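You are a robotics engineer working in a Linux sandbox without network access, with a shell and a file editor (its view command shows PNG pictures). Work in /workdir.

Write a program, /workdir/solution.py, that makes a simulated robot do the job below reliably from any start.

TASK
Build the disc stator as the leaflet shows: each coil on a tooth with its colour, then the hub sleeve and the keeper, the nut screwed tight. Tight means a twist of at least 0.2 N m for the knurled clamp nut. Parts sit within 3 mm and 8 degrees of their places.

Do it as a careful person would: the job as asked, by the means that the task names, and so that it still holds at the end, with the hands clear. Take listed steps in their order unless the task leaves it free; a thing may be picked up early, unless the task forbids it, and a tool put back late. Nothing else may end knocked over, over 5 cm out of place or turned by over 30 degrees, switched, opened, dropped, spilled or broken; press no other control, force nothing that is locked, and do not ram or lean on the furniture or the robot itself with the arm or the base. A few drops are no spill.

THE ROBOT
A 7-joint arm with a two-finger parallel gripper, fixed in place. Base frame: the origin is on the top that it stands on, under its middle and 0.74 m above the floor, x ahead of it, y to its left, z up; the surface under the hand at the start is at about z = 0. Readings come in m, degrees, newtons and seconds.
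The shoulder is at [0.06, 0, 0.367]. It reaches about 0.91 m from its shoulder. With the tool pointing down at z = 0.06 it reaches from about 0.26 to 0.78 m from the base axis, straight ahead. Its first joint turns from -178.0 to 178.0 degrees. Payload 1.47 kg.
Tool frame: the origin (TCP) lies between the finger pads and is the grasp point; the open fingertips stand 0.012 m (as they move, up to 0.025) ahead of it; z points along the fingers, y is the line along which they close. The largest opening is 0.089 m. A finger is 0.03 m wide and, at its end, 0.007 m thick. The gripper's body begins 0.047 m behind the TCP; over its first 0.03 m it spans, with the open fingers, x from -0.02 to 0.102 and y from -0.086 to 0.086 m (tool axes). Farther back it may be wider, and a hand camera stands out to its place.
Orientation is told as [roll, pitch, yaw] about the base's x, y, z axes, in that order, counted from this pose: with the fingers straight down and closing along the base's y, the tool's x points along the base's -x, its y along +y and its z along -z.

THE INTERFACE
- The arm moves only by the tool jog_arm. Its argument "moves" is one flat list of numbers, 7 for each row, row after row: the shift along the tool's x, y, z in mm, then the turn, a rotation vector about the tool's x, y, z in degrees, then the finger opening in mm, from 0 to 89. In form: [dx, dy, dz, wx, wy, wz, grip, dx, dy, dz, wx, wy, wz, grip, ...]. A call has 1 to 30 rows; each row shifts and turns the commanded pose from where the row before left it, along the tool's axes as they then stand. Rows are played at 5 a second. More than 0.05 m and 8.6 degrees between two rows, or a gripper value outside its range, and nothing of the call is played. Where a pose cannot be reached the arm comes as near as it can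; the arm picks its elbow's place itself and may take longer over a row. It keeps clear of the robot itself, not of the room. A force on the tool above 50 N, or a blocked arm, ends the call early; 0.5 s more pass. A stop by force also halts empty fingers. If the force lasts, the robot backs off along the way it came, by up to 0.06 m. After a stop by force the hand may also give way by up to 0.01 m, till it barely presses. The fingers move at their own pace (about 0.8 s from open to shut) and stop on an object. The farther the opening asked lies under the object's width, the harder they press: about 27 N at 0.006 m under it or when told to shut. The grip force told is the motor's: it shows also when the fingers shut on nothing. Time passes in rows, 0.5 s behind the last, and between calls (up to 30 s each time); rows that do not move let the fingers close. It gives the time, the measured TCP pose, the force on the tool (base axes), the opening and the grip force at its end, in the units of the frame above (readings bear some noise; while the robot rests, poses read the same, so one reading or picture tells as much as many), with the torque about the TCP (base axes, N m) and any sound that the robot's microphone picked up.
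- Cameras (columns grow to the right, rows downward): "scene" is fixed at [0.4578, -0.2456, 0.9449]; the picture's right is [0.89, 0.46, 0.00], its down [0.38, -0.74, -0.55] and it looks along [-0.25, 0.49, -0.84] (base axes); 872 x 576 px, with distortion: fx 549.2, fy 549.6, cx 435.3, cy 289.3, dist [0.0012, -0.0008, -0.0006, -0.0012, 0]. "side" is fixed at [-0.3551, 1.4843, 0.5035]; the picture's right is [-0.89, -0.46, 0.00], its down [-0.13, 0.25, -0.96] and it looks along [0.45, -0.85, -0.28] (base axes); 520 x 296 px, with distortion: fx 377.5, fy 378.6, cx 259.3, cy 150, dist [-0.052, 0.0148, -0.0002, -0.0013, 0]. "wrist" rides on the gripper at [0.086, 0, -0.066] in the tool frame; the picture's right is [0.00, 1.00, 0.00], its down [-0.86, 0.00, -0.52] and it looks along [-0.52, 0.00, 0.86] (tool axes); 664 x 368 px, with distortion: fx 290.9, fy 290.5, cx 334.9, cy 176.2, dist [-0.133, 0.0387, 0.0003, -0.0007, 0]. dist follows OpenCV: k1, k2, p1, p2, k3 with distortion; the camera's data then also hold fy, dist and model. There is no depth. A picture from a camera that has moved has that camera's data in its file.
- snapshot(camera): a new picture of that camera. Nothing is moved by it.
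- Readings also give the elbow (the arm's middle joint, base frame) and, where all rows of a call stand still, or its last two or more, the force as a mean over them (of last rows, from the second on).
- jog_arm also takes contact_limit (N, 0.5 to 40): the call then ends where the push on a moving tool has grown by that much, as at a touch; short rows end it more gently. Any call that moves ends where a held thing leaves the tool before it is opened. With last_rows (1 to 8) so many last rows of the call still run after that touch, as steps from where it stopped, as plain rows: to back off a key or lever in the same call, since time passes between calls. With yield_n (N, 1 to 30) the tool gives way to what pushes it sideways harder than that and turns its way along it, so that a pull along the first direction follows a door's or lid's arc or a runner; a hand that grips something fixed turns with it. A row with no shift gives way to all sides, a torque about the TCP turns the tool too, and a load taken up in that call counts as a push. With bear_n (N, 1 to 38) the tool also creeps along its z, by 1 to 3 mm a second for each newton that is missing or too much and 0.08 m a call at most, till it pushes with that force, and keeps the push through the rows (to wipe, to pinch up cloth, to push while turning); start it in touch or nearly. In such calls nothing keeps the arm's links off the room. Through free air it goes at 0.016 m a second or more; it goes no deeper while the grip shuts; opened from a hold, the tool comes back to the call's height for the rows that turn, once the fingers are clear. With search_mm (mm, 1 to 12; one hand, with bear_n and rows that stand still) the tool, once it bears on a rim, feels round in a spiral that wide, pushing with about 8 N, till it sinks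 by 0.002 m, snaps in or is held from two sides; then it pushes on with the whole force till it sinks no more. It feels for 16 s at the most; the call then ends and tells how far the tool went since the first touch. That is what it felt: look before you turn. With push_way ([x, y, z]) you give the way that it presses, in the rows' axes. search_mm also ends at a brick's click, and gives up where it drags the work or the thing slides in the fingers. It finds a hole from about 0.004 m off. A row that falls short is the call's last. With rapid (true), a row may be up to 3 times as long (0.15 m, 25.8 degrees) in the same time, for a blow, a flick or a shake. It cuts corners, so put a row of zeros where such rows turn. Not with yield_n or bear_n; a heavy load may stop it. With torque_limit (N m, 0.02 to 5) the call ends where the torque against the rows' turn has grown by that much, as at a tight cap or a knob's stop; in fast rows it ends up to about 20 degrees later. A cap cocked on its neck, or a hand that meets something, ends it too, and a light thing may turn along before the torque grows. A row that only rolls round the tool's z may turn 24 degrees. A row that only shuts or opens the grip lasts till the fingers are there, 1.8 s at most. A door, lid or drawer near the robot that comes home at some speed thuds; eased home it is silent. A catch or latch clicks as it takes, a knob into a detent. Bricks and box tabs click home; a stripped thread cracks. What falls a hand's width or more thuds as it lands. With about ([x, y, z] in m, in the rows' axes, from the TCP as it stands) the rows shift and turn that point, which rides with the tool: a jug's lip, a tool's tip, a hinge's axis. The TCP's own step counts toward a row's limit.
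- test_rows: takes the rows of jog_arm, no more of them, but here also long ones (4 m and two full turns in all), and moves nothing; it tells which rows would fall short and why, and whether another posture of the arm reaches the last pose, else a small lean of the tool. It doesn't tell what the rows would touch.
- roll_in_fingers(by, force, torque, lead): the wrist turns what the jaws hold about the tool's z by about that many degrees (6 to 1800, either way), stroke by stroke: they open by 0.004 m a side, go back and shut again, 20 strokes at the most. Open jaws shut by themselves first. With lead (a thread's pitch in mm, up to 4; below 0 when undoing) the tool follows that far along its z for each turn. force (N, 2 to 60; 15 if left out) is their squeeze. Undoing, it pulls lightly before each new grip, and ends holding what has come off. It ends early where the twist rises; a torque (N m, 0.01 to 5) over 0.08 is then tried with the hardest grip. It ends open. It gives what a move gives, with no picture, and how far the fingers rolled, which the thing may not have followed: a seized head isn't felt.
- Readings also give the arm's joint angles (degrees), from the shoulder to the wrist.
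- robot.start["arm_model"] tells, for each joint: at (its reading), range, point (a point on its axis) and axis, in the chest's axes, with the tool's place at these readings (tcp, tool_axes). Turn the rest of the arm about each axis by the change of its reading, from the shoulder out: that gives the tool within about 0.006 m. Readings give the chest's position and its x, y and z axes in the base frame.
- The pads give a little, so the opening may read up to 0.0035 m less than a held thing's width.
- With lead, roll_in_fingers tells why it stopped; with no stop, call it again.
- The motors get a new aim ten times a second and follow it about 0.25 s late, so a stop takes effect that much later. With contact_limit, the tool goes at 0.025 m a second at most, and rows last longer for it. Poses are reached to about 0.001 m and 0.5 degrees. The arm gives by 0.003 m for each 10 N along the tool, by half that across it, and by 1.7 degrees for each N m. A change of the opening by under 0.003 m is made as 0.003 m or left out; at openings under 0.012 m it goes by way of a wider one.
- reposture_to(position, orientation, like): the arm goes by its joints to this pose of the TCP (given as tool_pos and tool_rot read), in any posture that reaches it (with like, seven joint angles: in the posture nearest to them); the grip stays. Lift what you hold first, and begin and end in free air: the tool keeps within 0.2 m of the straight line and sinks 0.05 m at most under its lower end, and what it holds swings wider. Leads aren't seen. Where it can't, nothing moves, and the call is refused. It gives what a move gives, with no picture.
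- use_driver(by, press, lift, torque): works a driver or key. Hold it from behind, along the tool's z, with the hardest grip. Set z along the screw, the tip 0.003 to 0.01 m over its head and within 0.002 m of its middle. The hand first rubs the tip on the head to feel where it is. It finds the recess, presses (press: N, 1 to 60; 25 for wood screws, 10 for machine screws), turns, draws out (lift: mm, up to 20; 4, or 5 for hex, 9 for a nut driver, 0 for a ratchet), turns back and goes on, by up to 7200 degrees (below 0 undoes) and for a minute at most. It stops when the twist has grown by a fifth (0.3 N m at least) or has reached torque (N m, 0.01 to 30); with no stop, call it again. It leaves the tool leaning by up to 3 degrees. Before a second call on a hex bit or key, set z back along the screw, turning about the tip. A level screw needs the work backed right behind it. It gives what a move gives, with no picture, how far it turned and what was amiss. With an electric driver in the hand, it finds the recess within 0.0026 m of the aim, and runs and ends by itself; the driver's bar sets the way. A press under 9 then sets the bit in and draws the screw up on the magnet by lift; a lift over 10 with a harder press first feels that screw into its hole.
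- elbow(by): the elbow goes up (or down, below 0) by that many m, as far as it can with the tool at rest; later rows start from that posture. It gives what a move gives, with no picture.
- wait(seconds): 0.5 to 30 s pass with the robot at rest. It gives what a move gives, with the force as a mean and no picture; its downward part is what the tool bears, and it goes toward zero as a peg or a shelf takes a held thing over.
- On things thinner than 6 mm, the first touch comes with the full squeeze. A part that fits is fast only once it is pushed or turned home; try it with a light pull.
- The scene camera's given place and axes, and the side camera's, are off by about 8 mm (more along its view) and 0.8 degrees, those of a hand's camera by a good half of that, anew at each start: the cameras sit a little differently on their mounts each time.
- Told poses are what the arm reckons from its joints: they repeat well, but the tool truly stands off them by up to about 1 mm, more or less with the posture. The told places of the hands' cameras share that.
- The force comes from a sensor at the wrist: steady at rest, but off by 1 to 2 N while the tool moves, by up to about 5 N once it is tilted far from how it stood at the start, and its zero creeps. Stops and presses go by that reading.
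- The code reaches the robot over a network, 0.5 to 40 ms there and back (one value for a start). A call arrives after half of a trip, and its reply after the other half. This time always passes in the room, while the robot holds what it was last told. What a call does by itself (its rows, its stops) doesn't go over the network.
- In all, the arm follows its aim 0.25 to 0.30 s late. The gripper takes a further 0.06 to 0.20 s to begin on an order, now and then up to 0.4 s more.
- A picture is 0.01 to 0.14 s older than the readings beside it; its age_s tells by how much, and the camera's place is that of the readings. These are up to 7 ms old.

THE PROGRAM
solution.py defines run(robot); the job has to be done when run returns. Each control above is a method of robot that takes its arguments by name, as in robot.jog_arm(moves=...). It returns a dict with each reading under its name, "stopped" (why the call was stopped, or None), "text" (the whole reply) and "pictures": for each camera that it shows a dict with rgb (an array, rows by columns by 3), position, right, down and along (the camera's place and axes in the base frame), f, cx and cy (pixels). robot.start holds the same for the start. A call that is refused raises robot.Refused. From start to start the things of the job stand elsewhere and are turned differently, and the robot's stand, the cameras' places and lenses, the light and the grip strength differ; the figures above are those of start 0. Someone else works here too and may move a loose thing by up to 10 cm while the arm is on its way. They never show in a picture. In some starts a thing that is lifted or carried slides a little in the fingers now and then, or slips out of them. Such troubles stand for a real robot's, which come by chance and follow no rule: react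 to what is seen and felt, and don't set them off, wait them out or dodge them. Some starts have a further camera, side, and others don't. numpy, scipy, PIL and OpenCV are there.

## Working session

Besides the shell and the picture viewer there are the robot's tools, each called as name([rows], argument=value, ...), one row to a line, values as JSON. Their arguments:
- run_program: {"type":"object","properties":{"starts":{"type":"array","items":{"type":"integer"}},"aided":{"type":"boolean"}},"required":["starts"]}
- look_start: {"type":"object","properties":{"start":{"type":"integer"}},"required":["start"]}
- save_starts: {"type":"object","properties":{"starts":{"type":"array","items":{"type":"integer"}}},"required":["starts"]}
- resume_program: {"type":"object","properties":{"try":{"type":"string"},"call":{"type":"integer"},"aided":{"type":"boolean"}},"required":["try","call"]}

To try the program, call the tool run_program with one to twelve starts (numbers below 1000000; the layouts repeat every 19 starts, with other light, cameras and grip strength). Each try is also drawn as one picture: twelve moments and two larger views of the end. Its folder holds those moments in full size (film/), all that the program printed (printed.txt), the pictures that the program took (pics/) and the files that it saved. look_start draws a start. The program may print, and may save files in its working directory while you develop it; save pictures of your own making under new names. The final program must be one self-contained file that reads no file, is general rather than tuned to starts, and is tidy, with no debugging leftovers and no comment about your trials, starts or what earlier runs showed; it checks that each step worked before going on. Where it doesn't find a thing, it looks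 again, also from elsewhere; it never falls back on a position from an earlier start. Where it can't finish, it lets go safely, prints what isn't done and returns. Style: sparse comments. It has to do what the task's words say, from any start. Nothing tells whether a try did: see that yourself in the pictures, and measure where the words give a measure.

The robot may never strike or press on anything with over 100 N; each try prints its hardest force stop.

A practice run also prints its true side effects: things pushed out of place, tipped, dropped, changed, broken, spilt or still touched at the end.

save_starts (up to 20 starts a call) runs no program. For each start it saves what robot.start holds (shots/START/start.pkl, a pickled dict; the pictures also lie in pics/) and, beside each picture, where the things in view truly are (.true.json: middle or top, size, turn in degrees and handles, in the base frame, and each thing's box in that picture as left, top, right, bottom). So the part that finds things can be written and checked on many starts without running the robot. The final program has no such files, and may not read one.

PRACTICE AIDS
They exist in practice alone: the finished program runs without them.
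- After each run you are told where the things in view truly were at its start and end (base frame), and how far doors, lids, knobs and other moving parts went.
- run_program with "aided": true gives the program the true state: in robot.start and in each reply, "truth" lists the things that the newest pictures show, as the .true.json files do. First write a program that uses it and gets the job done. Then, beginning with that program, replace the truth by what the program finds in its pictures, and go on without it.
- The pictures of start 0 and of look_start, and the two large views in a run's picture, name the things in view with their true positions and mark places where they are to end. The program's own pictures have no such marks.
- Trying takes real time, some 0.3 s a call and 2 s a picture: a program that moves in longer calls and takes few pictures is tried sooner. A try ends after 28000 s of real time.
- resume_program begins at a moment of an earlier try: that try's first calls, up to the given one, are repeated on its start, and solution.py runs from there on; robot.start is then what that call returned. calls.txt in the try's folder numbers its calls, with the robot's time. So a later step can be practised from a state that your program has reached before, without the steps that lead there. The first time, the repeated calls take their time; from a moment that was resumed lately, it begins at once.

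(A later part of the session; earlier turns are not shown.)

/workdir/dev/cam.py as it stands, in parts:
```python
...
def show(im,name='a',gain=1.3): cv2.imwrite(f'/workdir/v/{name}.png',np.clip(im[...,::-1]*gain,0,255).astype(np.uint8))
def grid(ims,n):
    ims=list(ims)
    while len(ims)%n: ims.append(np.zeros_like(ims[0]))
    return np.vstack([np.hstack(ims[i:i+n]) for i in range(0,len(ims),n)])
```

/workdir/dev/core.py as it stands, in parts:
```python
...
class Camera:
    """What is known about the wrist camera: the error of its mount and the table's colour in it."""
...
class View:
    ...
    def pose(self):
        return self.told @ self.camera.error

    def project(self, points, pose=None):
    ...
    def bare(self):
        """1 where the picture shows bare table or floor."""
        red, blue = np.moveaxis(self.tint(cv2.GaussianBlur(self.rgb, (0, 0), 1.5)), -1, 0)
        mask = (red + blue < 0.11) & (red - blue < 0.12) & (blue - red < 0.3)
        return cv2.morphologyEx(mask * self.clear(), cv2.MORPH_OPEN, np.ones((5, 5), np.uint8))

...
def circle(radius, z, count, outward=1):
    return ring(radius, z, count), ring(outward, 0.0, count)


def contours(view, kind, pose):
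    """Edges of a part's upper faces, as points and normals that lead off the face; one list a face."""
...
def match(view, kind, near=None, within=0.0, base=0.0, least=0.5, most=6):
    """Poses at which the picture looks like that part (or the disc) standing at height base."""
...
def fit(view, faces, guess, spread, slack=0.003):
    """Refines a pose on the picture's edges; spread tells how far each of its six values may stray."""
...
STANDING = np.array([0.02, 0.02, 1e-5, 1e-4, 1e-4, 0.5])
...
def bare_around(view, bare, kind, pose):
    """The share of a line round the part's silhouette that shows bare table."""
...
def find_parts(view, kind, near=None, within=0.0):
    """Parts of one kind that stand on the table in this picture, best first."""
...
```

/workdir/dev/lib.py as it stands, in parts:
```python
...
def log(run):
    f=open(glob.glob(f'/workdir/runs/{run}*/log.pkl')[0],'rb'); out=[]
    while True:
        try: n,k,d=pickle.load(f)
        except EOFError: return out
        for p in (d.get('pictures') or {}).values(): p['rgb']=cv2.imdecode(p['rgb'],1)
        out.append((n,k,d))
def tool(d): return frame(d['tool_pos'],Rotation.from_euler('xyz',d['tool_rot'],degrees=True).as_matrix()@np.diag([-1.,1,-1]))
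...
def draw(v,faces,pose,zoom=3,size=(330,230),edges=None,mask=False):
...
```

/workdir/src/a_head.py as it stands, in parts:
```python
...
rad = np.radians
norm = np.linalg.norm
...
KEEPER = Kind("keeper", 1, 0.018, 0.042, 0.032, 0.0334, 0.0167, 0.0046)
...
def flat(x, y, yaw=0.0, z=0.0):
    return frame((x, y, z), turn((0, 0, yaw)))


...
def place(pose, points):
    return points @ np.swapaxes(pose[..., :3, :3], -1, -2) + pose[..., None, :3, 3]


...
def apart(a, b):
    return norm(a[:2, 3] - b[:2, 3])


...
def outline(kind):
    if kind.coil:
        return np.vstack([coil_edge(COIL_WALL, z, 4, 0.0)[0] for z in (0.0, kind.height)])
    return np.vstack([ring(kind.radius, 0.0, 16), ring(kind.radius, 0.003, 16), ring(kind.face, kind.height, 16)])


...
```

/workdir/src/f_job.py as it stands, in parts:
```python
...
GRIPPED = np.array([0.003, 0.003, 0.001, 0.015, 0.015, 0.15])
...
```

run_program(starts=[101,102,103,104], aided=true)

```text
start 101: the program ran to its end; ended at 159 s after 152 calls; force stops 0; side effects: none; picture: runs/017_start101/film.png
truly, at the start (base frame, m): toothed stator disc middle [0.241, -0.377, 0.029], turned -95.0 degrees; red coil middle [0.353, 0.099, 0.01], turned 102.0 degrees; yellow coil middle [0.458, -0.598, 0.01], turned 17.0 degrees; blue coil middle [0.434, -0.048, 0.01], turned -2.0 degrees; red coil middle [0.18, -0.535, 0.01], turned 33.0 degrees; yellow coil middle [0.387, -0.231, 0.01], turned -170.0 degrees; blue coil middle [0.275, -0.613, 0.01], turned -151.0 degrees; red coil middle [0.359, -0.099, 0.01], turned -62.0 degrees; yellow coil middle [0.387, -0.416, 0.01], turned -141.0 degrees; blue coil middle [0.119, -0.673, 0.01], turned -14.0 degrees; hub sleeve middle [0.34,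 -0.573, 0.01], turned -55.0 degrees; coil keeper middle [0.187, -0.155, 0.009], turned -116.0 degrees; knurled clamp nut middle [0.451, -0.492, 0.008], turned 5.0 degrees
truly, at the end (base frame, m): toothed stator disc middle [0.241, -0.377, 0.029], turned -95.0 degrees; red coil middle [0.266, -0.431, 0.022], turned -65.0 degrees; yellow coil middle [0.237, -0.318, 0.022], turned 95.0 degrees; blue coil middle [0.434, -0.048, 0.01], turned -2.0 degrees; red coil middle [0.276, -0.328, 0.022], turned 54.0 degrees; yellow coil middle [0.194, -0.411, 0.022], turned -145.0 degrees; blue coil middle [0.275, -0.613, 0.01], turned -151.0 degrees; red coil middle [0.182, -0.372, 0.022], turned 175.0 degrees; yellow coil middle [0.331, -0.452, 0.01], turned -167.0 degrees; blue coil middle [0.119, -0.673, 0.01], turned -14.0 degrees; hub sleeve middle [0.34, -0.573, 0.01], turned -55.0 degrees; coil keeper middle [0.187, -0.155, 0.009], turned -116.0 degrees; knurled clamp nut middle [0.451, -0.492, 0.008], turned 5.0 degrees; leaflet middle [0.603, -0.293, 0.133], turned -84.0 degrees
cal 10 [-0.8 -1.5 -4.3 -8.8 15.   0.7] 0.21 [ 0.2419 -0.3762  0.2581] brybrybry
[('kee', 0.95), ('sle', 0.93), ('blu', 0.89), ('yel', 0.87), ('yel', 0.87), ('nut', 0.85), ('red', 0.85), ('red', 0.84), ('red', 0.81), ('yel', 0.75), ('blu', 0.69), ('blu', 0.68)] True
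 pick red [ 0.18  -0.534] 0 w 0.0419 J7 -14.5 t 59.6
  held q 0.76/0.78[ 0.4 -0.3 -0.   0.1  0.  -0.5] disc q 1.00 [-0.3 -0.2  0.1  0. ]
  in h 0.2 [-0.2  0.3] [0.4, -0.3, 0.3] False
  seated q 0.79 [-0.2 -0.6  1.1 -0.2  0.1 -0.4]
 pick red [ 0.359 -0.099] 0 w 0.0419 J7 -7.8 t 76.2
  held q 0.80/0.81[-0.3 -0.8  0.4 -0.1  0.1 -0.2] disc q 1.00 [ 0.6  0.3  0.4 -0. ]
  in h 0.5 [ 0.3 -0.2] [0.1, 0.0, 0.5] True
  seated q 0.84 [-0.   0.6  0.4 -0.2 -0.3  0.1]
 pick red [0.353 0.099] 0 w 0.0419 J7 50.9 t 97.5
  held q 0.43/0.84[-0.4  0.9 -4.1  0.5  0.5  0.3] disc q 1.00 [-0.5  0.2  0.3 -0.1]
  in h 21.2 [0.7 0.2] [0.1, -0.2, -0.6] True
  held q 0.80/0.81[ 0.1  0.2  0.1 -0.1 -0.1  0.5] disc q 1.00 [ 0.2 -0.1  0.6  0. ]
  in h 0.5 [0.3 0.3] [2.2, 1.5, 0.2] False
  seated q 0.79 [ 0.  -0.6  1.  -0.4 -0.   0.1]
 pick yellow [ 0.387 -0.414] 0 w 0.0419 J7 11.4 t 121.0
  TROUBLE the yellow part slipped out of the fingers 123.4
  search yellow [ 0.33 -0.45] True 0
 pick yellow [ 0.387 -0.23 ] 0 w 0.0419 J7 56.6 t 130.9
  held q 0.74/0.76[-0.6  1.1 -0.2  0.1  0.  -1. ] disc q 1.00 [ 0.3  0.1 -0.1 -0. ]
  in h -0.1 [-0.6  0.4] [-0.7, 1.1, 0.2] False
  seated q 0.88 [-0.4  0.8  0.3 -0.3  0.1 -0.2]
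 pick yellow [ 0.458 -0.597] 8 w 0.0419 J7 21.1 t 147.5
  held q 0.80/0.80[ 0.3 -1.2 -0.2  0.3  0.1  0.1] disc q 1.00 [-0.6 -0.8  0.1  0. ]
  in h 17.3 [-0.  -0.2] [0.0, -0.3, -0.5] False
  seated q 0.81 [-0.2 -0.4  0.9  0.7 -0.4 -0.3]
  TROUBLE there is no room to take and fit a yellow part 156.7
  TROUBLE there is no room to take and fit a yellow part 156.7
  TROUBLE there is no room to take and fit a yellow part 156.7
  TROUBLE there is no room to take and fit a yellow part 156.7
  TROUBLE there is no room to take and fit a yellow part 156.7
  TROUBLE there is no room to take and fit a yellow part 156.7
  TROUBLE there is no room to take and fit a yellow part 156.7
  TROUBLE there is no room to take and fit a yellow part 156.7
  TROUBLE there is no room to take and fit a yellow part 156.7
  TROUBLE there is no room to take and fit a yellow part 156.7
Stopped: there is no room to take and fit a yellow part. Not done: 1 x yellow, 3 x blue, 1 x sleeve, 1 x keeper, 1 x nut, tightening the nut.
real 143 s, cpu 20 s

start 102: the program ran to its end; ended at 471 s after 303 calls; force stops 0; side effects: none; picture: runs/017_start102/film.png
truly, at the start (base frame, m): toothed stator disc middle [0.234, 0.413, 0.029], turned -112.0 degrees; red coil middle [0.241, 0.614, 0.01], turned -2.0 degrees; yellow coil middle [0.262, 0.11, 0.01], turned 30.0 degrees; blue coil middle [0.17, 0.634, 0.01], turned -2.0 degrees; red coil middle [0.064, 0.266, 0.01], turned 87.0 degrees; yellow coil middle [0.416, 0.518, 0.01], turned -51.0 degrees; blue coil middle [0.283, 0.011, 0.01], turned 101.0 degrees; red coil middle [0.4, 0.74, 0.01], turned 154.0 degrees; yellow coil middle [0.343, 0.606, 0.01], turned -33.0 degrees; blue coil middle [0.434, 0.312, 0.01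], turned -148.0 degrees; hub sleeve middle [0.359, 0.2, 0.01], turned -160.0 degrees; coil keeper middle [0.275, 0.756, 0.009], turned -62.0 degrees; knurled clamp nut middle [0.351, 0.143, 0.008], turned 122.0 degrees; leaflet middle [0.586, 0.48, 0.133], turned -90.0 degrees
truly, at the end (base frame, m): toothed stator disc middle [0.234, 0.413, 0.029], turned -112.0 degrees; red coil middle [0.243, 0.354, 0.022], turned -81.0 degrees; yellow coil middle [0.178, 0.394, 0.022], turned -161.0 degrees; blue coil middle [0.293, 0.411, 0.022], turned -1.0 degrees; red coil middle [0.28, 0.449, 0.022], turned 38.0 degrees; yellow coil middle [0.245, 0.471, 0.022], turned 79.0 degrees; blue coil middle [0.202, 0.362, 0.022], turned -122.0 degrees; red coil middle [0.179, 0.435, 0.022], turned 159.0 degrees; yellow coil middle [0.278, 0.374, 0.022], turned -41.0 degrees; blue coil middle [0.206, 0.465, 0.022], turned 118.0 degrees; hub sleeve middle [0.234, 0.413, 0.022], turned -132.0 degrees; coil keeper middle [0.234, 0.413, 0.041], turned -54.0 degrees; knurled clamp nut middle [0.234, 0.413, 0.058], turned -71.0 degrees; leaflet middle [0.586, 0.48, 0.133], turned -90.0 degrees
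0.1, -0.6, -0.3] True
  seated q 0.88 [ 0.4  1.   0.5 -0.1  0.   0.1]
 pick yellow [0.261 0.111] -16 w 0.042 J7 4.2 t 149.9
  held q 0.83/0.83[ 0.3 -0.4  0.5 -0.1  0.2 -0. ] disc q 1.00 [0.2 0.7 0.3 0. ]
  in h 17.4 [-0.   0.5] [1.5, -0.2, -1.1] False
  seated q 0.88 [-0.2 -0.4  0.7  0.1 -0.   0.1]
 pick blue [0.17  0.633] 0 w 0.042 J7 -12.4 t 167.8
  held q 0.88/0.89[-0.7 -0.  -0.3 -0.2  0.1 -0.3] disc q 1.00 [-1.  -1.  -0.1 -0. ]
  in h 0.7 [ 0.1 -0.1] [-0.3, -0.9, -0.9] False
  seated q 0.78 [ 0.   0.1 -1.2 -1.2  0.4 -0.3]
 pick blue [0.433 0.311] 0 w 0.042 J7 -86.8 t 182.8
  held q 0.88/0.90[-0.7 -0.4  0.4  0.4  0.  -0. ] disc q 1.00 [ 0.6 -0.7  0.5  0. ]
  in h 0.4 [-0.3 -0.1] [0.1, -0.7, 0.2] False
  seated q 0.71 [ 0.1 -0.  -0.8  0.5  0.5 -0.2]
 pick blue [0.281 0.01 ] -8 w 0.042 J7 -48.0 t 200.9
  held q 0.84/0.85[ 0.4 -1.   0.2  0.2  0.  -0. ] disc q 1.00 [0.4 1.7 0.2 0.1]
  in h 17.9 [0.4 0.7] [2.0, 0.7, -0.9] False
  seated q 0.76 [ 0.3  0.6 -0.7  0.7  0.2  0.1]
 pick sleeve [0.358 0.198] 0 w 0.0281 J7 -41.9 t 217.8
  held q 0.85/0.95[ 0.3  0.9  0.3 -0.1  0.2 -0. ] disc q 0.99 [-0.7 -0.3 -0.2 -0.1]
  in h 0.3 [-0.1 -0.1] [0.2, -0.5, -0.5] True
  seated q 0.88 [ 0.4  0.2  1.5 -1.   1.7  0. ]
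  TROUBLE the keeper part has gone 232.8
  search keeper [0.27 0.75] True 0
 pick keeper [0.274 0.754] 24 w 0.0336 J7 10.5 t 240.6
  held q 0.60/0.62[ 0.1  0.5  0.2 -0.2 -0.2 -0. ]  TROUBLE the keeper part is not where it was 251.8
 pick keeper [0.099 0.56 ] 0 w 0.0336 J7 -12.3 t 256.1
  held q 0.71/0.84[-0.5  0.7  0.4 -0.1  0.2  3.4] disc q 1.00 [ 0.5 -0.4 -0.1 -0. ]
  in h 24.2 [-0.2  0.3] [0.3, 0.2, -1.1] True
  held q 0.72/0.70[ 0.3  0.1  0.3 -0.   0.1  1. ] disc q 1.00 [-0.2  0.1 -0.  -0. ]
  in h 1.0 [-0.3  0.8] [0.2, -0.1, -0.3] True
  seated q 0.65 [-0.   0.6  0.7 -1.1 -0.2 -0. ]
 pick nut [0.35  0.142] 0 w 0.0281 J7 -38.5 t 275.4
  held q 0.85/0.85[0.6 0.6 0.6 0.  0.3 3.7] disc q 0.99 [ 0.1  0.2 -0.4  0. ]
  in h 8.2 [0.3 0.2] [0.3, -0.1, 0.0] True
  pull 4.8 -0.9 0.0
  roll [-0.3  0.8  5.5] None
  roll [0.  1.3 3.6] None
  roll [-0.3  0.9  2.1] None
  roll [0.4 1.4 1.2] the twist at the wrist rose to the torque asked for
  grip 25.7 0.0281 [3.2, 1.3, -0.4] limit 0.32 38 0.28 
  grip 25.9 0.0281 [0.2, 0.5, -0.2] limit 0.32 -5 -0.07 stopped in row 13: the torque grew by the amount a
  grip 26.2 0.0281 [2.1, 0.9, -0.5] limit 0.27 -26 -0.01 stopped in row 6: the torque grew by the amount as
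The stator is built and the nut is tight.
real 408 s, cpu 19 s

start 103: the program ran to its end; ended at 491 s after 337 calls; force stops 0; side effects: none; picture: runs/017_start103/film.png
truly, at the start (base frame, m): toothed stator disc middle [0.272, -0.298, 0.029], turned -168.0 degrees; red coil middle [0.201, -0.153, 0.01], turned 5.0 degrees; yellow coil middle [0.161, -0.635, 0.01], turned 144.0 degrees; blue coil middle [0.405, 0.149, 0.01], turned 176.0 degrees; red coil middle [0.271, -0.465, 0.01], turned -39.0 degrees; yellow coil middle [0.279, -0.07, 0.01], turned -5.0 degrees; blue coil middle [0.321, -0.541, 0.01], turned -8.0 degrees; red coil middle [0.356, -0.022, 0.01], turned -131.0 degrees; yellow coil middle [0.445, -0.303, 0.01], turned -110.0 degrees; blue coil middle [0.421, -0.553, 0.01], turned 7.0 degrees; hub sleeve middle [0.162, -0.54, 0.01], turned 180.0 degrees; coil keeper middle [0.178, -0.005, 0.009], turned -124.0 degrees; knurled clamp nut middle [0.382, -0.49, 0.008], turned -164.0 degrees; leaflet middle [0.604, -0.303, 0.133], turned -93.0 degrees
truly, at the end (base frame, m): toothed stator disc middle [0.272, -0.297, 0.029], turned -168.0 degrees; red coil middle [0.26, -0.24, 0.022], turned 102.0 degrees; yellow coil middle [0.264, -0.356, 0.022], turned -98.0 degrees; blue coil middle [0.213, -0.3, 0.022], turned -177.0 degrees; red coil middle [0.328, -0.316, 0.022], turned -18.0 degrees; yellow coil middle [0.327, -0.276, 0.022], turned 22.0 degrees; blue coil middle [0.303, -0.347, 0.022], turned -58.0 degrees; red coil middle [0.228, -0.338, 0.022], turned -137.0 degrees; yellow coil middle [0.226, -0.262, 0.022], turned 143.0 degrees; blue coil middle [0.3, -0.246, 0.022], turned 62.0 degrees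; hub sleeve middle [0.272, -0.298, 0.022], turned -157.0 degrees; coil keeper middle [0.272, -0.298, 0.041], turned 174.0 degrees; knurled clamp nut middle [0.272, -0.297, 0.058], turned -25.0 degrees; leaflet middle [0.604, -0.303, 0.133], turned -93.0 degrees
0.7  0.3  0.4 -0.1 -0.1]
 pick blue [ 0.422 -0.551] 0 w 0.042 J7 42.0 t 192.1
  held q 0.76/0.78[ 0.2 -0.7  0.1  0.3  0.1 -0.2] disc q 1.00 [-0.5 -0.1  0.3 -0. ]
  in h 12.4 [-0.3  0.3] [-0.5, 0.2, -0.4] True
  seated q 0.80 [-0.2  0.  -0.6  1.   0.1  0.1]
 pick blue [ 0.322 -0.539] 0 w 0.042 J7 52.7 t 210.7
  held q 0.89/0.89[ 0.3 -0.3 -0.9  0.4  0.1  0.5] disc q 1.00 [ 1.1 -0.1  0.4 -0.1]
  in h 0.8 [-0.5 -0.5] [0.4, 0.2, 0.4] True
  seated q 0.75 [-0.5  0.2 -0.2  0.7 -0.4 -0. ]
 pick blue [0.406 0.151] 0 w 0.042 J7 162.0 t 227.7
  held q 0.73/0.74[-0.7 -0.2  0.4 -0.3 -0.1 -0.1] disc q 1.00 [0.7 0.3 0.1 0. ]
  in h 0.4 [ 0.2 -0.4] [0.3, 0.1, 0.8] True
  seated q 0.78 [ 0.2  0.3  0.1 -0.3  0.7  0.1]
 pick sleeve [ 0.163 -0.537] 0 w 0.0276 J7 24.4 t 245.1
  held q 0.88/0.90[ 0.5 -0.7  0.   0.1  0.   0. ] disc q 1.00 [-1. -0. -0.  0.]
  in h 44.3 [-0.5  0.2] [0.0, 0.0, 0.0] True
  held q 0.89/0.89[ 0.2 -0.4  0.3  0.1  0.1  0. ] disc q 1.00 [-0.2 -0.6  0.4 -0.1]
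  in h 45.1 [0.1 0. ] [-0.7, 0.8, 0.4] True
  held q 0.91/0.93[-0.1  0.  -0.   0.1 -0.   0. ] disc q 1.00 [-0.   0.6  0.1  0.1]
  in h 44.7 [ 0.5 -0. ] [0.0, -0.3, 0.0] True
  held q 0.91/0.95[ 0.5 -0.6  0.6  0.7  0.2  1.3] disc q 1.00 [0.2 0.1 0.1 0. ]
  in h 1.2 [-0.3 -0.7] [3.0, -0.4, 0.8] True
  seated q 0.82 [-0.4 -0.5  1.6  1.9  0.3  0. ]
 pick keeper [ 0.174 -0.005] -32 w 0.0331 J7 33.8 t 272.4
  TROUBLE the keeper part slipped out of the fingers 275.6
  search keeper [ 0.39 -0.12] True 0
  TROUBLE the keeper part is not where it was 279.5
 pick keeper [ 0.329 -0.074] 0 w 0.0335 J7 54.6 t 285.1
  held q 0.54/0.60[-0.  -0.1  0.4  0.2  0.4  3.9] disc q 1.00 [-0.2 -0.   0.3 -0. ]
  in h 1.2 [-0.2 -0.4] [0.1, 0.6, 1.0] True
  seated q 0.61 [-0.1 -0.2  1.4 -0.3 -0.7 -0. ]
  TROUBLE the nut part is not where it was 297.9
 pick nut [ 0.382 -0.488] 0 w 0.0276 J7 21.6 t 303.6
  held q 0.86/0.95[ 1.5 -1.3  0.3  0.2  0.1 -3.9] disc q 1.00 [ 0.2  0.   0.2 -0. ]
  in h 7.3 [0.1 0.4] [0.1, -0.2, 0.5] True
  pull 6.7 0.5 0.0
  roll [-0.  -0.1  5.4] None
  roll [-0.1 -0.3  4.1] None
  roll [0.3 0.4 1.5] None
  roll [-0.  -1.  -0.7] the twist at the wrist rose to the torque asked for
  grip 28.1 0.0276 [1.0, 0.9, 0.3] limit 0.32 -37 -0.12 stopped in row 2: the torque grew by the amount as
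  grip 28.0 0.0276 [0.4, 0.0, 0.1] limit 0.32 38 0.14 
  grip 27.9 0.0276 [-0.6, 1.0, 0.8] limit 0.27 -38 0.05 stopped in row 3: the torque grew by the amount as
The stator is built and the nut is tight.
real 434 s, cpu 25 s

start 104: the program ran to its end; ended at 576 s after 393 calls; force stops 0; side effects: none; picture: runs/017_start104/film.png
truly, at the start (base frame, m): toothed stator disc middle [0.28, -0.403, 0.029], turned -92.0 degrees; red coil middle [0.556, -0.084, 0.01], turned -103.0 degrees; yellow coil middle [0.286, -0.606, 0.01], turned -99.0 degrees; blue coil middle [0.294, -0.227, 0.01], turned -109.0 degrees; red coil middle [0.118, -0.573, 0.01], turned 50.0 degrees; yellow coil middle [0.412, -0.331, 0.01], turned 13.0 degrees; blue coil middle [0.322, -0.698, 0.01], turned -74.0 degrees; red coil middle [0.369, -0.125, 0.01], turned 176.0 degrees; yellow coil middle [0.389, -0.258, 0.01], turned -161.0 degrees; blue coil middle [0.113, -0.397, 0.01], turned -144.0 degrees; hub sleeve middle [0.397, -0.611, 0.01], turned -100.0 degrees; coil keeper middle [0.289, 0.02, 0.009], turned -73.0 degrees; knurled clamp nut middle [0.413, -0.468, 0.008], turned 112.0 degrees; leaflet middle [0.583, -0.437, 0.133], turned -80.0 degrees
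truly, at the end (base frame, m): toothed stator disc middle [0.28, -0.403, 0.029], turned -92.0 degrees; red coil middle [0.221, -0.401, 0.022], turned 179.0 degrees; yellow coil middle [0.271, -0.344, 0.022], turned 98.0 degrees; blue coil middle [0.335, -0.384, 0.022], turned 18.0 degrees; red coil middle [0.311, -0.353, 0.022], turned 57.0 degrees; yellow coil middle [0.334, -0.424, 0.022], turned -22.0 degrees; blue coil middle [0.236, -0.364, 0.022], turned 138.0 degrees; red coil middle [0.307, -0.455, 0.022], turned -61.0 degrees; yellow coil middle [0.233, -0.44, 0.022], turned -141.0 degrees; blue coil middle [0.269, -0.461, 0.022], turned -102.0 degrees; hub sleeve middle [0.28, -0.403, 0.022], turned -94.0 degrees; coil keeper middle [0.28, -0.403, 0.041], turned -148.0 degrees; knurled clamp nut middle [0.28, -0.403, 0.058], turned -118.0 degrees; leaflet middle [0.583, -0.437, 0.133], turned -80.0 degrees
0.75 [-0.4 -0.1  0.1 -0.5 -0.1  0. ]
 pick blue [ 0.38  -0.245] 0 w 0.042 J7 65.3 t 246.0
  held q 0.62/0.57[ 0.3 -0.4  0.4  0.2  0.1  0.8] disc q 1.00 [ 0.1 -1.2  0.8 -0. ]
  in h 21.2 [-0.7 -0.2] [-0.2, 0.3, 1.1] True
  held q 0.60/0.66[-0.2 -0.3  0.3 -0.1  0.2  0.2] disc q 1.00 [-0.1 -0.1  0.9  0. ]
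  in h 21.2 [-0.8  0. ] [-0.9, 0.7, -0.9] True
  held q 0.59/0.60[ 0.4  0.1  0.1 -0.1 -0.1 -0.2] disc q 1.00 [ 0.2 -0.   1.   0. ]
  in h 22.3 [ 0.8 -0.4] [-1.2, 0.5, 0.3] True
  held q 0.60/0.62[-0.1 -0.2 -0.1 -0.2 -0.1 -0.1] disc q 1.00 [0.3 0.1 0.7 0. ]
  in h 21.1 [-0.8  0. ] [0.5, 0.5, 0.2] True
  held q 0.60/0.58[-0.1 -0.1  0.2  0.   0.   0.1] disc q 1.00 [-0.4 -0.1  0.8 -0. ]
  in h 0.7 [-0.4  1.4] [-0.2, -1.1, 0.7] True
  seated q 0.91 [-0.1  0.3  1.1  0.7 -0.4  0.1]
 pick blue [ 0.321 -0.695] 16s w 0.0464 J7 -24.6 t 278.3
  held q 0.83/0.84[ 1.1  0.7  0.7 -0.1  0.2  0.5] pick blue [ 0.177 -0.56 ] 0 w 0.042 J7 -74.5 t 292.4
  held q 0.79/0.80[-0.2  1.7  0.4 -0.1  0.  -0.4] disc q 1.00 [ 1.1 -1.   0.5  0. ]
  in h 0.4 [-0.2  0.2] [1.5, 1.8, 0.3] False
  seated q 0.75 [-0.3  0.2  0.4 -0.7 -0.5 -0.1]
 pick sleeve [ 0.396 -0.608] 0 w 0.028 J7 -3.9 t 311.0
  held q 0.84/0.84[ 1.2 -0.9  0.5 -0.   0.  -1.8] disc q 1.00 [-0.8  1.4  0.5 -0. ]
  in h 0.7 [-0.3  0.8] [-1.7, 0.5, -0.1] True
  seated q 0.75 [ 0.4 -0.5  2.7  2.1  1.2  0. ]
  pressed 0.8 True
 pick keeper [0.286 0.02 ] -8 w 0.034 J7 15.5 t 338.0
  held q 0.51/0.79[ 0.7  0.8  1.2 -0.1  0.7  3. ]  TROUBLE the keeper part is not where it was 347.5
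  TROUBLE the keeper part has gone 348.3
  search keeper [ 0.36 -0.14] True 0
 pick keeper [ 0.36  -0.141] 0 w 0.034 J7 -1.1 t 354.7
  held q 0.50/0.65[ 1.3 -0.   1.1 -0.   0.7 -0. ] disc q 1.00 [0.1 0.2 0.6 0. ]
  in h 1.5 [0.3 0.1] [-0.2, -0.4, 0.4] True
  seated q 0.45 [ 0.1 -0.2  1.   0.2 -0.2 -0. ]
  pressed 0.8 True
 pick nut [ 0.412 -0.466] 0 w 0.0276 J7 3.9 t 376.7
  held q 0.91/0.90[ 0.6 -0.3  0.6  0.1  0.2 -1.2] disc q 1.00 [-0.4 -0.4  0.5 -0.1]
  in h 8.3 [ 0.  -0.1] [-0.4, 0.1, 0.3] True
  pull 4.6 -0.3 0.0
  roll [ 0.2 -0.8  6.5] None
  roll [ 0.1 -1.1  5.1] None
  roll [ 0.2 -1.2  4.3] None
  roll [ 0.3 -1.   2.9] the twist at the wrist rose to the torque asked for
  grip 22.4 0.028 [-0.3, -2.0, 0.0] limit 0.32 38 0.14 
  grip 23.3 0.028 [-0.5, -0.4, 0.7] limit 0.32 38 0.13 
  grip 22.4 0.0276 [-0.5, -2.7, 0.1] limit 0.27 -17 -0.05 stopped in row 9: the torque grew by the amount as
The stator is built and the nut is tight.
real 490 s, cpu 29 s
```

```bash
cd /workdir; cat > dev/v1.py <<'E'
from lib import *
run=sys.argv[1]; L=log(run)
def tpose(t,h): 
    return flat(t['centre'][0],t['centre'][1],rad(t['yaw']),t['centre'][2]-h/2)
print([ (n,list(d.get('pictures') or {}),'truth' in d) for n,k,d in L[40:46]])
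print(L[[i for i,(n,k,d) in enumerate(L) if n=='snapshot'][20]][2]['truth'][0])
E
python3 dev/v1.py 017_start103; grep -h -B1 -A1 "TROUBLE" runs/017_start10[234]/printed.txt | cut -c1-170; for s in 102 103 104; do grep -c "in h" runs/017_start$s/printed.txt; done
```

```text
[('jog_arm', [], True), ('snapshot', ['wrist'], True), ('test_rows', [], True), ('jog_arm', [], True), ('snapshot', ['wrist'], True), ('test_rows', [], True)]
{'name': 'toothed stator disc', 'centre': [0.272, -0.298, 0.029], 'size': [0.17, 0.17, 0.058], 'yaw': -168.0, 'tilt': 0, 'foot_top_z': [0.0, 0.058]}
  seated q 0.88 [ 0.4  0.2  1.5 -1.   1.7  0. ]
  TROUBLE the keeper part has gone 232.8
  search keeper [0.27 0.75] True 0
 pick keeper [0.274 0.754] 24 w 0.0336 J7 10.5 t 240.6
  held q 0.60/0.62[ 0.1  0.5  0.2 -0.2 -0.2 -0. ]  TROUBLE the keeper part is not where it was 251.8
 pick keeper [0.099 0.56 ] 0 w 0.0336 J7 -12.3 t 256.1
--
 pick keeper [ 0.174 -0.005] -32 w 0.0331 J7 33.8 t 272.4
  TROUBLE the keeper part slipped out of the fingers 275.6
  search keeper [ 0.39 -0.12] True 0
  TROUBLE the keeper part is not where it was 279.5
 pick keeper [ 0.329 -0.074] 0 w 0.0335 J7 54.6 t 285.1
--
  seated q 0.61 [-0.1 -0.2  1.4 -0.3 -0.7 -0. ]
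  TROUBLE the nut part is not where it was 297.9
 pick nut [ 0.382 -0.488] 0 w 0.0276 J7 21.6 t 303.6
--
  seated q 0.88 [-0.5  0.3  0.7  0.2 -0.8  0.3]
  TROUBLE the blue part has gone 216.3
  search blue [ 0.29 -0.23] True 1
--
 pick keeper [0.286 0.02 ] -8 w 0.034 J7 15.5 t 338.0
  held q 0.51/0.79[ 0.7  0.8  1.2 -0.1  0.7  3. ]  TROUBLE the keeper part is not where it was 347.5
  TROUBLE the keeper part has gone 348.3
  search keeper [ 0.36 -0.14] True 0
13
18
20
```

```bash
cd /workdir; cat > dev/v2.py <<'E'
from lib import *
def load_views(run):
    out=[]; cam=Camera()
    for i,(n,k,d) in enumerate(log(run)):
        if 'tool_pos' in d: last=d
        if n=='snapshot':
            v=View(cam,d['pictures']['wrist'],tool(last),last['grip_width']); v.call=i; v.truth=d.get('truth'); v.state=d['_state']; v.t=last['time_s']; v.force=last['ft_force']; out.append(v)
    cam.error=out[-1].state[3]
    return out
def tpose(t,h): return flat(t['centre'][0],t['centre'][1],rad(t['yaw']),t['centre'][2]-h/2)
def at(V,t): return min(V,key=lambda v:abs(v.t-t))
E
cat > dev/v3.py <<'E'
from v2 import *
ims=[]
for run,ts in (('017_start102',(232.8,251.8)),('017_start103',(279.5,)),('017_start104',(347.5,348.3))):
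    V=load_views(run)
    for t in ts:
        v=[x for x in V if x.t<=t+0.05][-1]
        tr=[x for x in v.truth if 'keeper' in x['name']]
        print(run,t,v.call,np.round(v.tool[:3,3],3),[(x['centre'],x['tilt']) for x in tr])
        if not tr: ims.append(v.rgb); continue
        p=tpose(tr[0],0.018)
        print([(round(float(s),2),np.round(q[:2,3]-p[:2,3],4)) for s,q in match(v,KEEPER,p,0.012,least=0.1)],[(round(float(x.score),2),np.round(x.pose[:2,3]-p[:2,3],4)) for x in find_parts(v,KEEPER,p,0.012)], round(bare_around(v,v.bare(),KEEPER,p),2))
        im=v.rgb.copy()
        for q in v.project(place(p,outline(KEEPER))): cv2.circle(im,(int(q[0]),int(q[1])),1,(255,255,255),-1)
        ims.append(im)
show(grid(ims,2),gain=1.4)
E
python3 dev/v3.py
```

```text
017_start102 232.8 226 [0.274 0.749 0.035] [([0.275, 0.756, 0.009], 0)]
[(0.79, array([ 0.   , -0.002]))] [(0.52, array([-0.0004, -0.0023]))] 1.0
017_start102 251.8 247 [0.1   0.559 0.06 ] [([0.099, 0.561, 0.009], 0)]
[(0.94, array([0., 0.]))] [(0.62, array([ 0.0002, -0.0007]))] 1.0
017_start103 279.5 279 [ 0.33  -0.074  0.061] [([0.33, -0.075, 0.009], 0)]
[(0.93, array([ 0., -0.]))] [(0.53, array([-0.0008,  0.0006]))] 1.0
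017_start104 347.5 330 [ 0.361 -0.14   0.06 ] [([0.362, -0.141, 0.009], 0)]
[(0.96, array([ 0., -0.]))] [(0.31, array([-0.0015,  0.0008]))] 1.0
017_start104 348.3 334 [ 0.36 -0.14  0.06] [([0.362, -0.141, 0.009], 0)]
[(0.95, array([0.   , 0.002]))] [(0.37, array([-0.0016,  0.0008]))] 1.0
```

View /workdir/v/a.png

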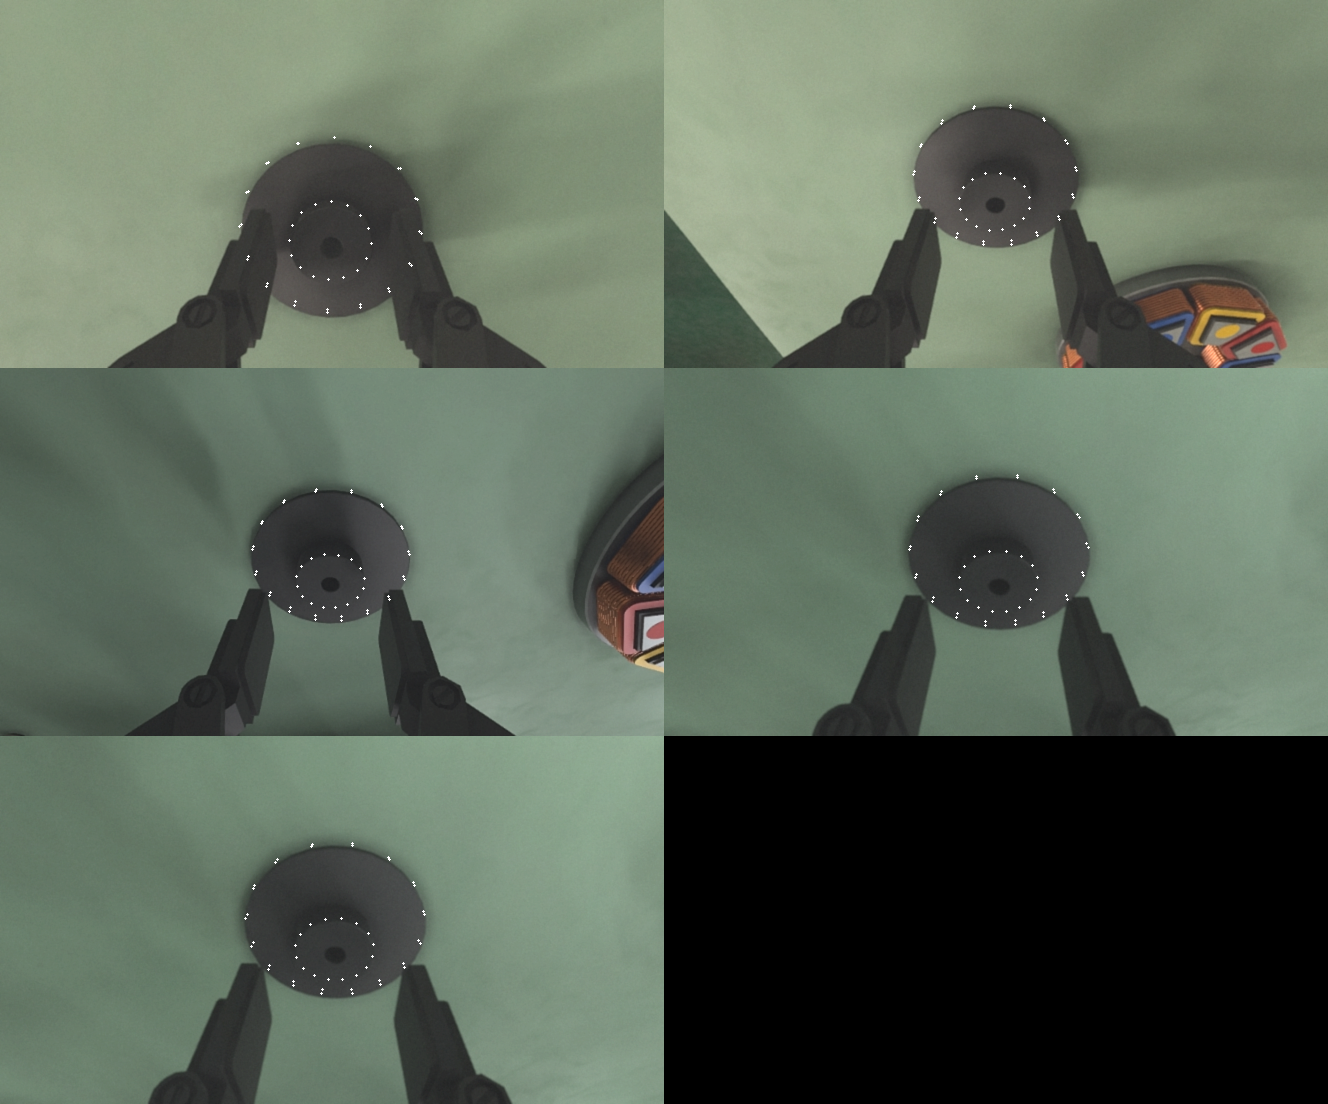

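```bash
cd /workdir; cat > dev/v4.py <<'E'
from v2 import *
ims=[]
for run in ('017_start102','017_start103','017_start104'):
    V=load_views(run)
    for v in V:
        tr=[x for x in v.truth if 'keeper' in x['name']]
        if not tr: continue
        p=tpose(tr[0],0.018); d=norm(v.pose[:3,3]-p[:3,3])
        if d>0.2 or apart(p,v.tool)>0.03: continue
        F=contours(v,KEEPER,p); sp=STANDING if p[2,3]<0.002 else GRIPPED
        out=[]
        for name,faces in (('all',F),('nohub',[[F[0][1]],F[1]]),('flange',[F[1]]),('bore',[[F[0][1]]])):
            f=fit(v,faces,p,sp); out.append('%s %.2f %s'%(name,f.quality,np.round(1000*(f.pose-p)[:3,3],1)))
            if name=='nohub' and len(ims)<12 and v.call%2==0: ims.append(draw(v,faces,f.pose,zoom=2,size=(220,170),edges=f.edges))
        print(run[-3:],v.call,'z%.3f'%p[2,3],v.state[0],' | '.join(out))
show(grid(ims[:9],3),gain=1.6)
E
python3 dev/v4.py
```

```text
102 223 z0.000 None all 0.85 [-0.6 -2.1 -0. ] | nohub 0.88 [-0.5 -2.1  0. ] | flange 0.62 [ 0.3 -2.  -0. ] | bore 1.00 [-0.6 -2.1 -0. ]
102 226 z0.000 None all 0.66 [-0.3 -2.4  0. ] | nohub 0.83 [-0.2 -2.4 -0. ] | flange 0.75 [-0.2 -2.3 -0. ] | bore 0.90 [-0.4 -2.4 -0. ]
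102 232 z0.000 None all 0.87 [-0.4 -1.9  0. ] | nohub 0.85 [-0.5 -1.9 -0. ] | flange 0.76 [-0.6 -1.8  0. ] | bore 1.00 [-0.5 -1.9 -0. ]
102 235 z0.000 None all 0.63 [-0.8 -1.9  0. ] | nohub 0.80 [-0.8 -1.9  0. ] | flange 0.54 [ 0.  -2.3  0. ] | bore 0.95 [-0.8 -1.9  0. ]
102 240 z0.030 keeper all 0.47 [-0.4 -1.2  0.3] | nohub 0.42 [-0.4 -1.2  0.3] | flange 0.54 [-0.3 -1.1  0.3] | bore 0.40 [-0.4 -1.3  0.1]
102 247 z0.000 None all 0.35 [ 0.1 -0.7 -0. ] | nohub 0.59 [ 0.1 -0.7  0. ] | flange 0.60 [ 0.3 -1.8  0. ] | bore 1.00 [ 0.1 -0.7 -0. ]
102 251 z0.000 None all 0.72 [ 0. -1.  0.] | nohub 0.75 [-0.  -1.1  0. ] | flange 0.46 [-0.  -1.6  0. ] | bore 1.00 [-0. -1. -0.]
102 254 z0.000 None all 0.41 [ 0.2 -1.3  0. ] | nohub 0.62 [ 0.2 -1.3  0. ] | flange 0.54 [ 0.4 -2.3 -0. ] | bore 1.00 [ 0.2 -1.3  0. ]
102 260 z0.070 keeper all 0.81 [-0.6 -0.9  0.4] | nohub 0.84 [-0.6 -0.9  0.4] | flange 0.66 [-0.8 -1.   0.3] | bore 1.00 [-0.6 -1.2  0.2]
102 264 z0.070 keeper all 0.71 [-0.2 -1.2  0.5] | nohub 0.78 [-0.2 -1.1  0.5] | flange 0.70 [ 0.  -1.2  0.6] | bore 1.00 [-0.3 -1.5  0.2]
102 269 z0.032 None all 0.54 [-0.6 -1.   0.3] | nohub 0.77 [-0.6 -2.   0.5] | flange 0.80 [-0.5 -1.9  0.3] | bore 0.65 [-0.9 -2.6  0.1]
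102 281 z0.032 nut all 0.39 [-0.1 -0.3  0.3] | nohub 0.70 [-0.9 -1.8  0.3] | flange 0.65 [-0.7 -1.9  0.5] | bore 0.70 [-0.9 -1.7  0.1]
103 266 z0.000 None all 0.50 [-0.9  0.5  0. ] | nohub 0.48 [-0.9  0.1  0. ] | flange 0.53 [-3.9  0.4  0. ] | bore 1.00 [-0.9  0.2 -0. ]
103 269 z0.000 None all 0.45 [-4.1  0.5  0. ] | nohub 0.42 [-4.4  0.5 -0. ] | flange 0.44 [-1.7  0.3  0. ] | bore 0.95 [-4.3  0.4  0. ]
103 279 z0.000 None all 0.66 [-0.9  0.6 -0. ] | nohub 0.38 [-0.9  0.5  0. ] | flange 0.78 [-1.8  1.1 -0. ] | bore 1.00 [-0.8  0.5 -0. ]
103 284 z0.000 None all 0.49 [-0.8  0.3  0. ] | nohub 0.42 [-0.8  0.3 -0. ] | flange 0.75 [-1.8  0.7 -0. ] | bore 1.00 [-0.8  0.3  0. ]
103 287 z0.000 None all 0.61 [-0.7  0.7  0. ] | nohub 0.45 [-0.8  0.7  0. ] | flange 0.67 [-1.9  1.1 -0. ] | bore 1.00 [-0.8  0.6  0. ]
103 293 z0.069 keeper all 0.53 [-0.3  0.8  0.4] | nohub 0.70 [-0.2  0.8  0.4] | flange 0.53 [-0.3  0.9  0.6] | bore 1.00 [-0.2  0.8  0. ]
103 298 z0.032 None all 0.55 [-0.4  0.8  0.2] | nohub 0.62 [-0.5  1.8  0.3] | flange 0.75 [-0.3  2.   0.3] | bore 0.50 [-0.8  1.7  0.1]
103 315 z0.032 nut all 0.34 [-0.6  1.1  0.2] | nohub 0.45 [-0.8  1.8 -0.1] | flange 0.45 [-1.3  1.2  0.2] | bore 0.55 [-0.6  1.5  0.1]
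104 315 z0.000 None all 0.31 [-1.6  0.1 -0. ] | nohub 0.40 [-1.7  0.1 -0. ] | flange 0.78 [-2.8  0.1  0. ] | bore 1.00 [-1.6  0.2 -0. ]
104 318 z0.000 None all 0.57 [-2.5 -0.3  0. ] | nohub 0.42 [-2.6 -0.3 -0. ] | flange 0.38 [-4.2 -0.7 -0. ] | bore 1.00 [-2.6 -0.3  0. ]
104 323 z0.030 keeper all 0.60 [-1.6  0.5  0.8] | nohub 0.66 [-1.6  0.5  0.8] | flange 0.45 [-1.7  0.   0.8] | bore 1.00 [-2.   0.6  0.5]
104 330 z0.000 None all 0.35 [-1.6  0.9 -0. ] | nohub 0.36 [-1.6  0.9 -0. ] | flange 0.63 [-2.2  1.5  0. ] | bore 1.00 [-1.5  0.8 -0. ]
104 334 z0.000 None all 0.33 [-1.6  0.8  0. ] | nohub 0.35 [-1.6  0.8 -0. ] | flange 0.61 [-2.2  1.7  0. ] | bore 1.00 [-1.6  0.8 -0. ]
104 340 z0.000 None all 0.32 [-1.8  0.4  0. ] | nohub 0.40 [-1.8  0.4 -0. ] | flange 0.58 [-2.7  0.9  0. ] | bore 1.00 [-1.8  0.4 -0. ]
104 343 z0.000 None all 0.43 [-2.5  0.5  0. ] | nohub 0.43 [-2.5  0.5 -0. ] | flange 0.32 [-3.9  1.   0. ] | bore 1.00 [-2.5  0.5  0. ]
104 349 z0.070 keeper all 0.47 [-1.8  2.5  0.6] | nohub 0.54 [-1.8  2.6  0.5] | flange 0.40 [-2.5  2.4  0.7] | bore 1.00 [-1.7  2.3  0.3]
104 354 z0.032 None all 0.49 [-1.8  1.3  0.3] | nohub 0.60 [-1.8  1.3  0.4] | flange 0.65 [-1.7  1.3  0.4] | bore 0.65 [-2.   1.4  0.1]
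104 371 z0.032 nut all 0.36 [-0.8  1.3  0.1] | nohub 0.53 [-2.4  1.5  0.3] | flange 0.38 [-0.7  1.5  0.3] | bore 0.70 [-2.3  1.7  0.2]
```

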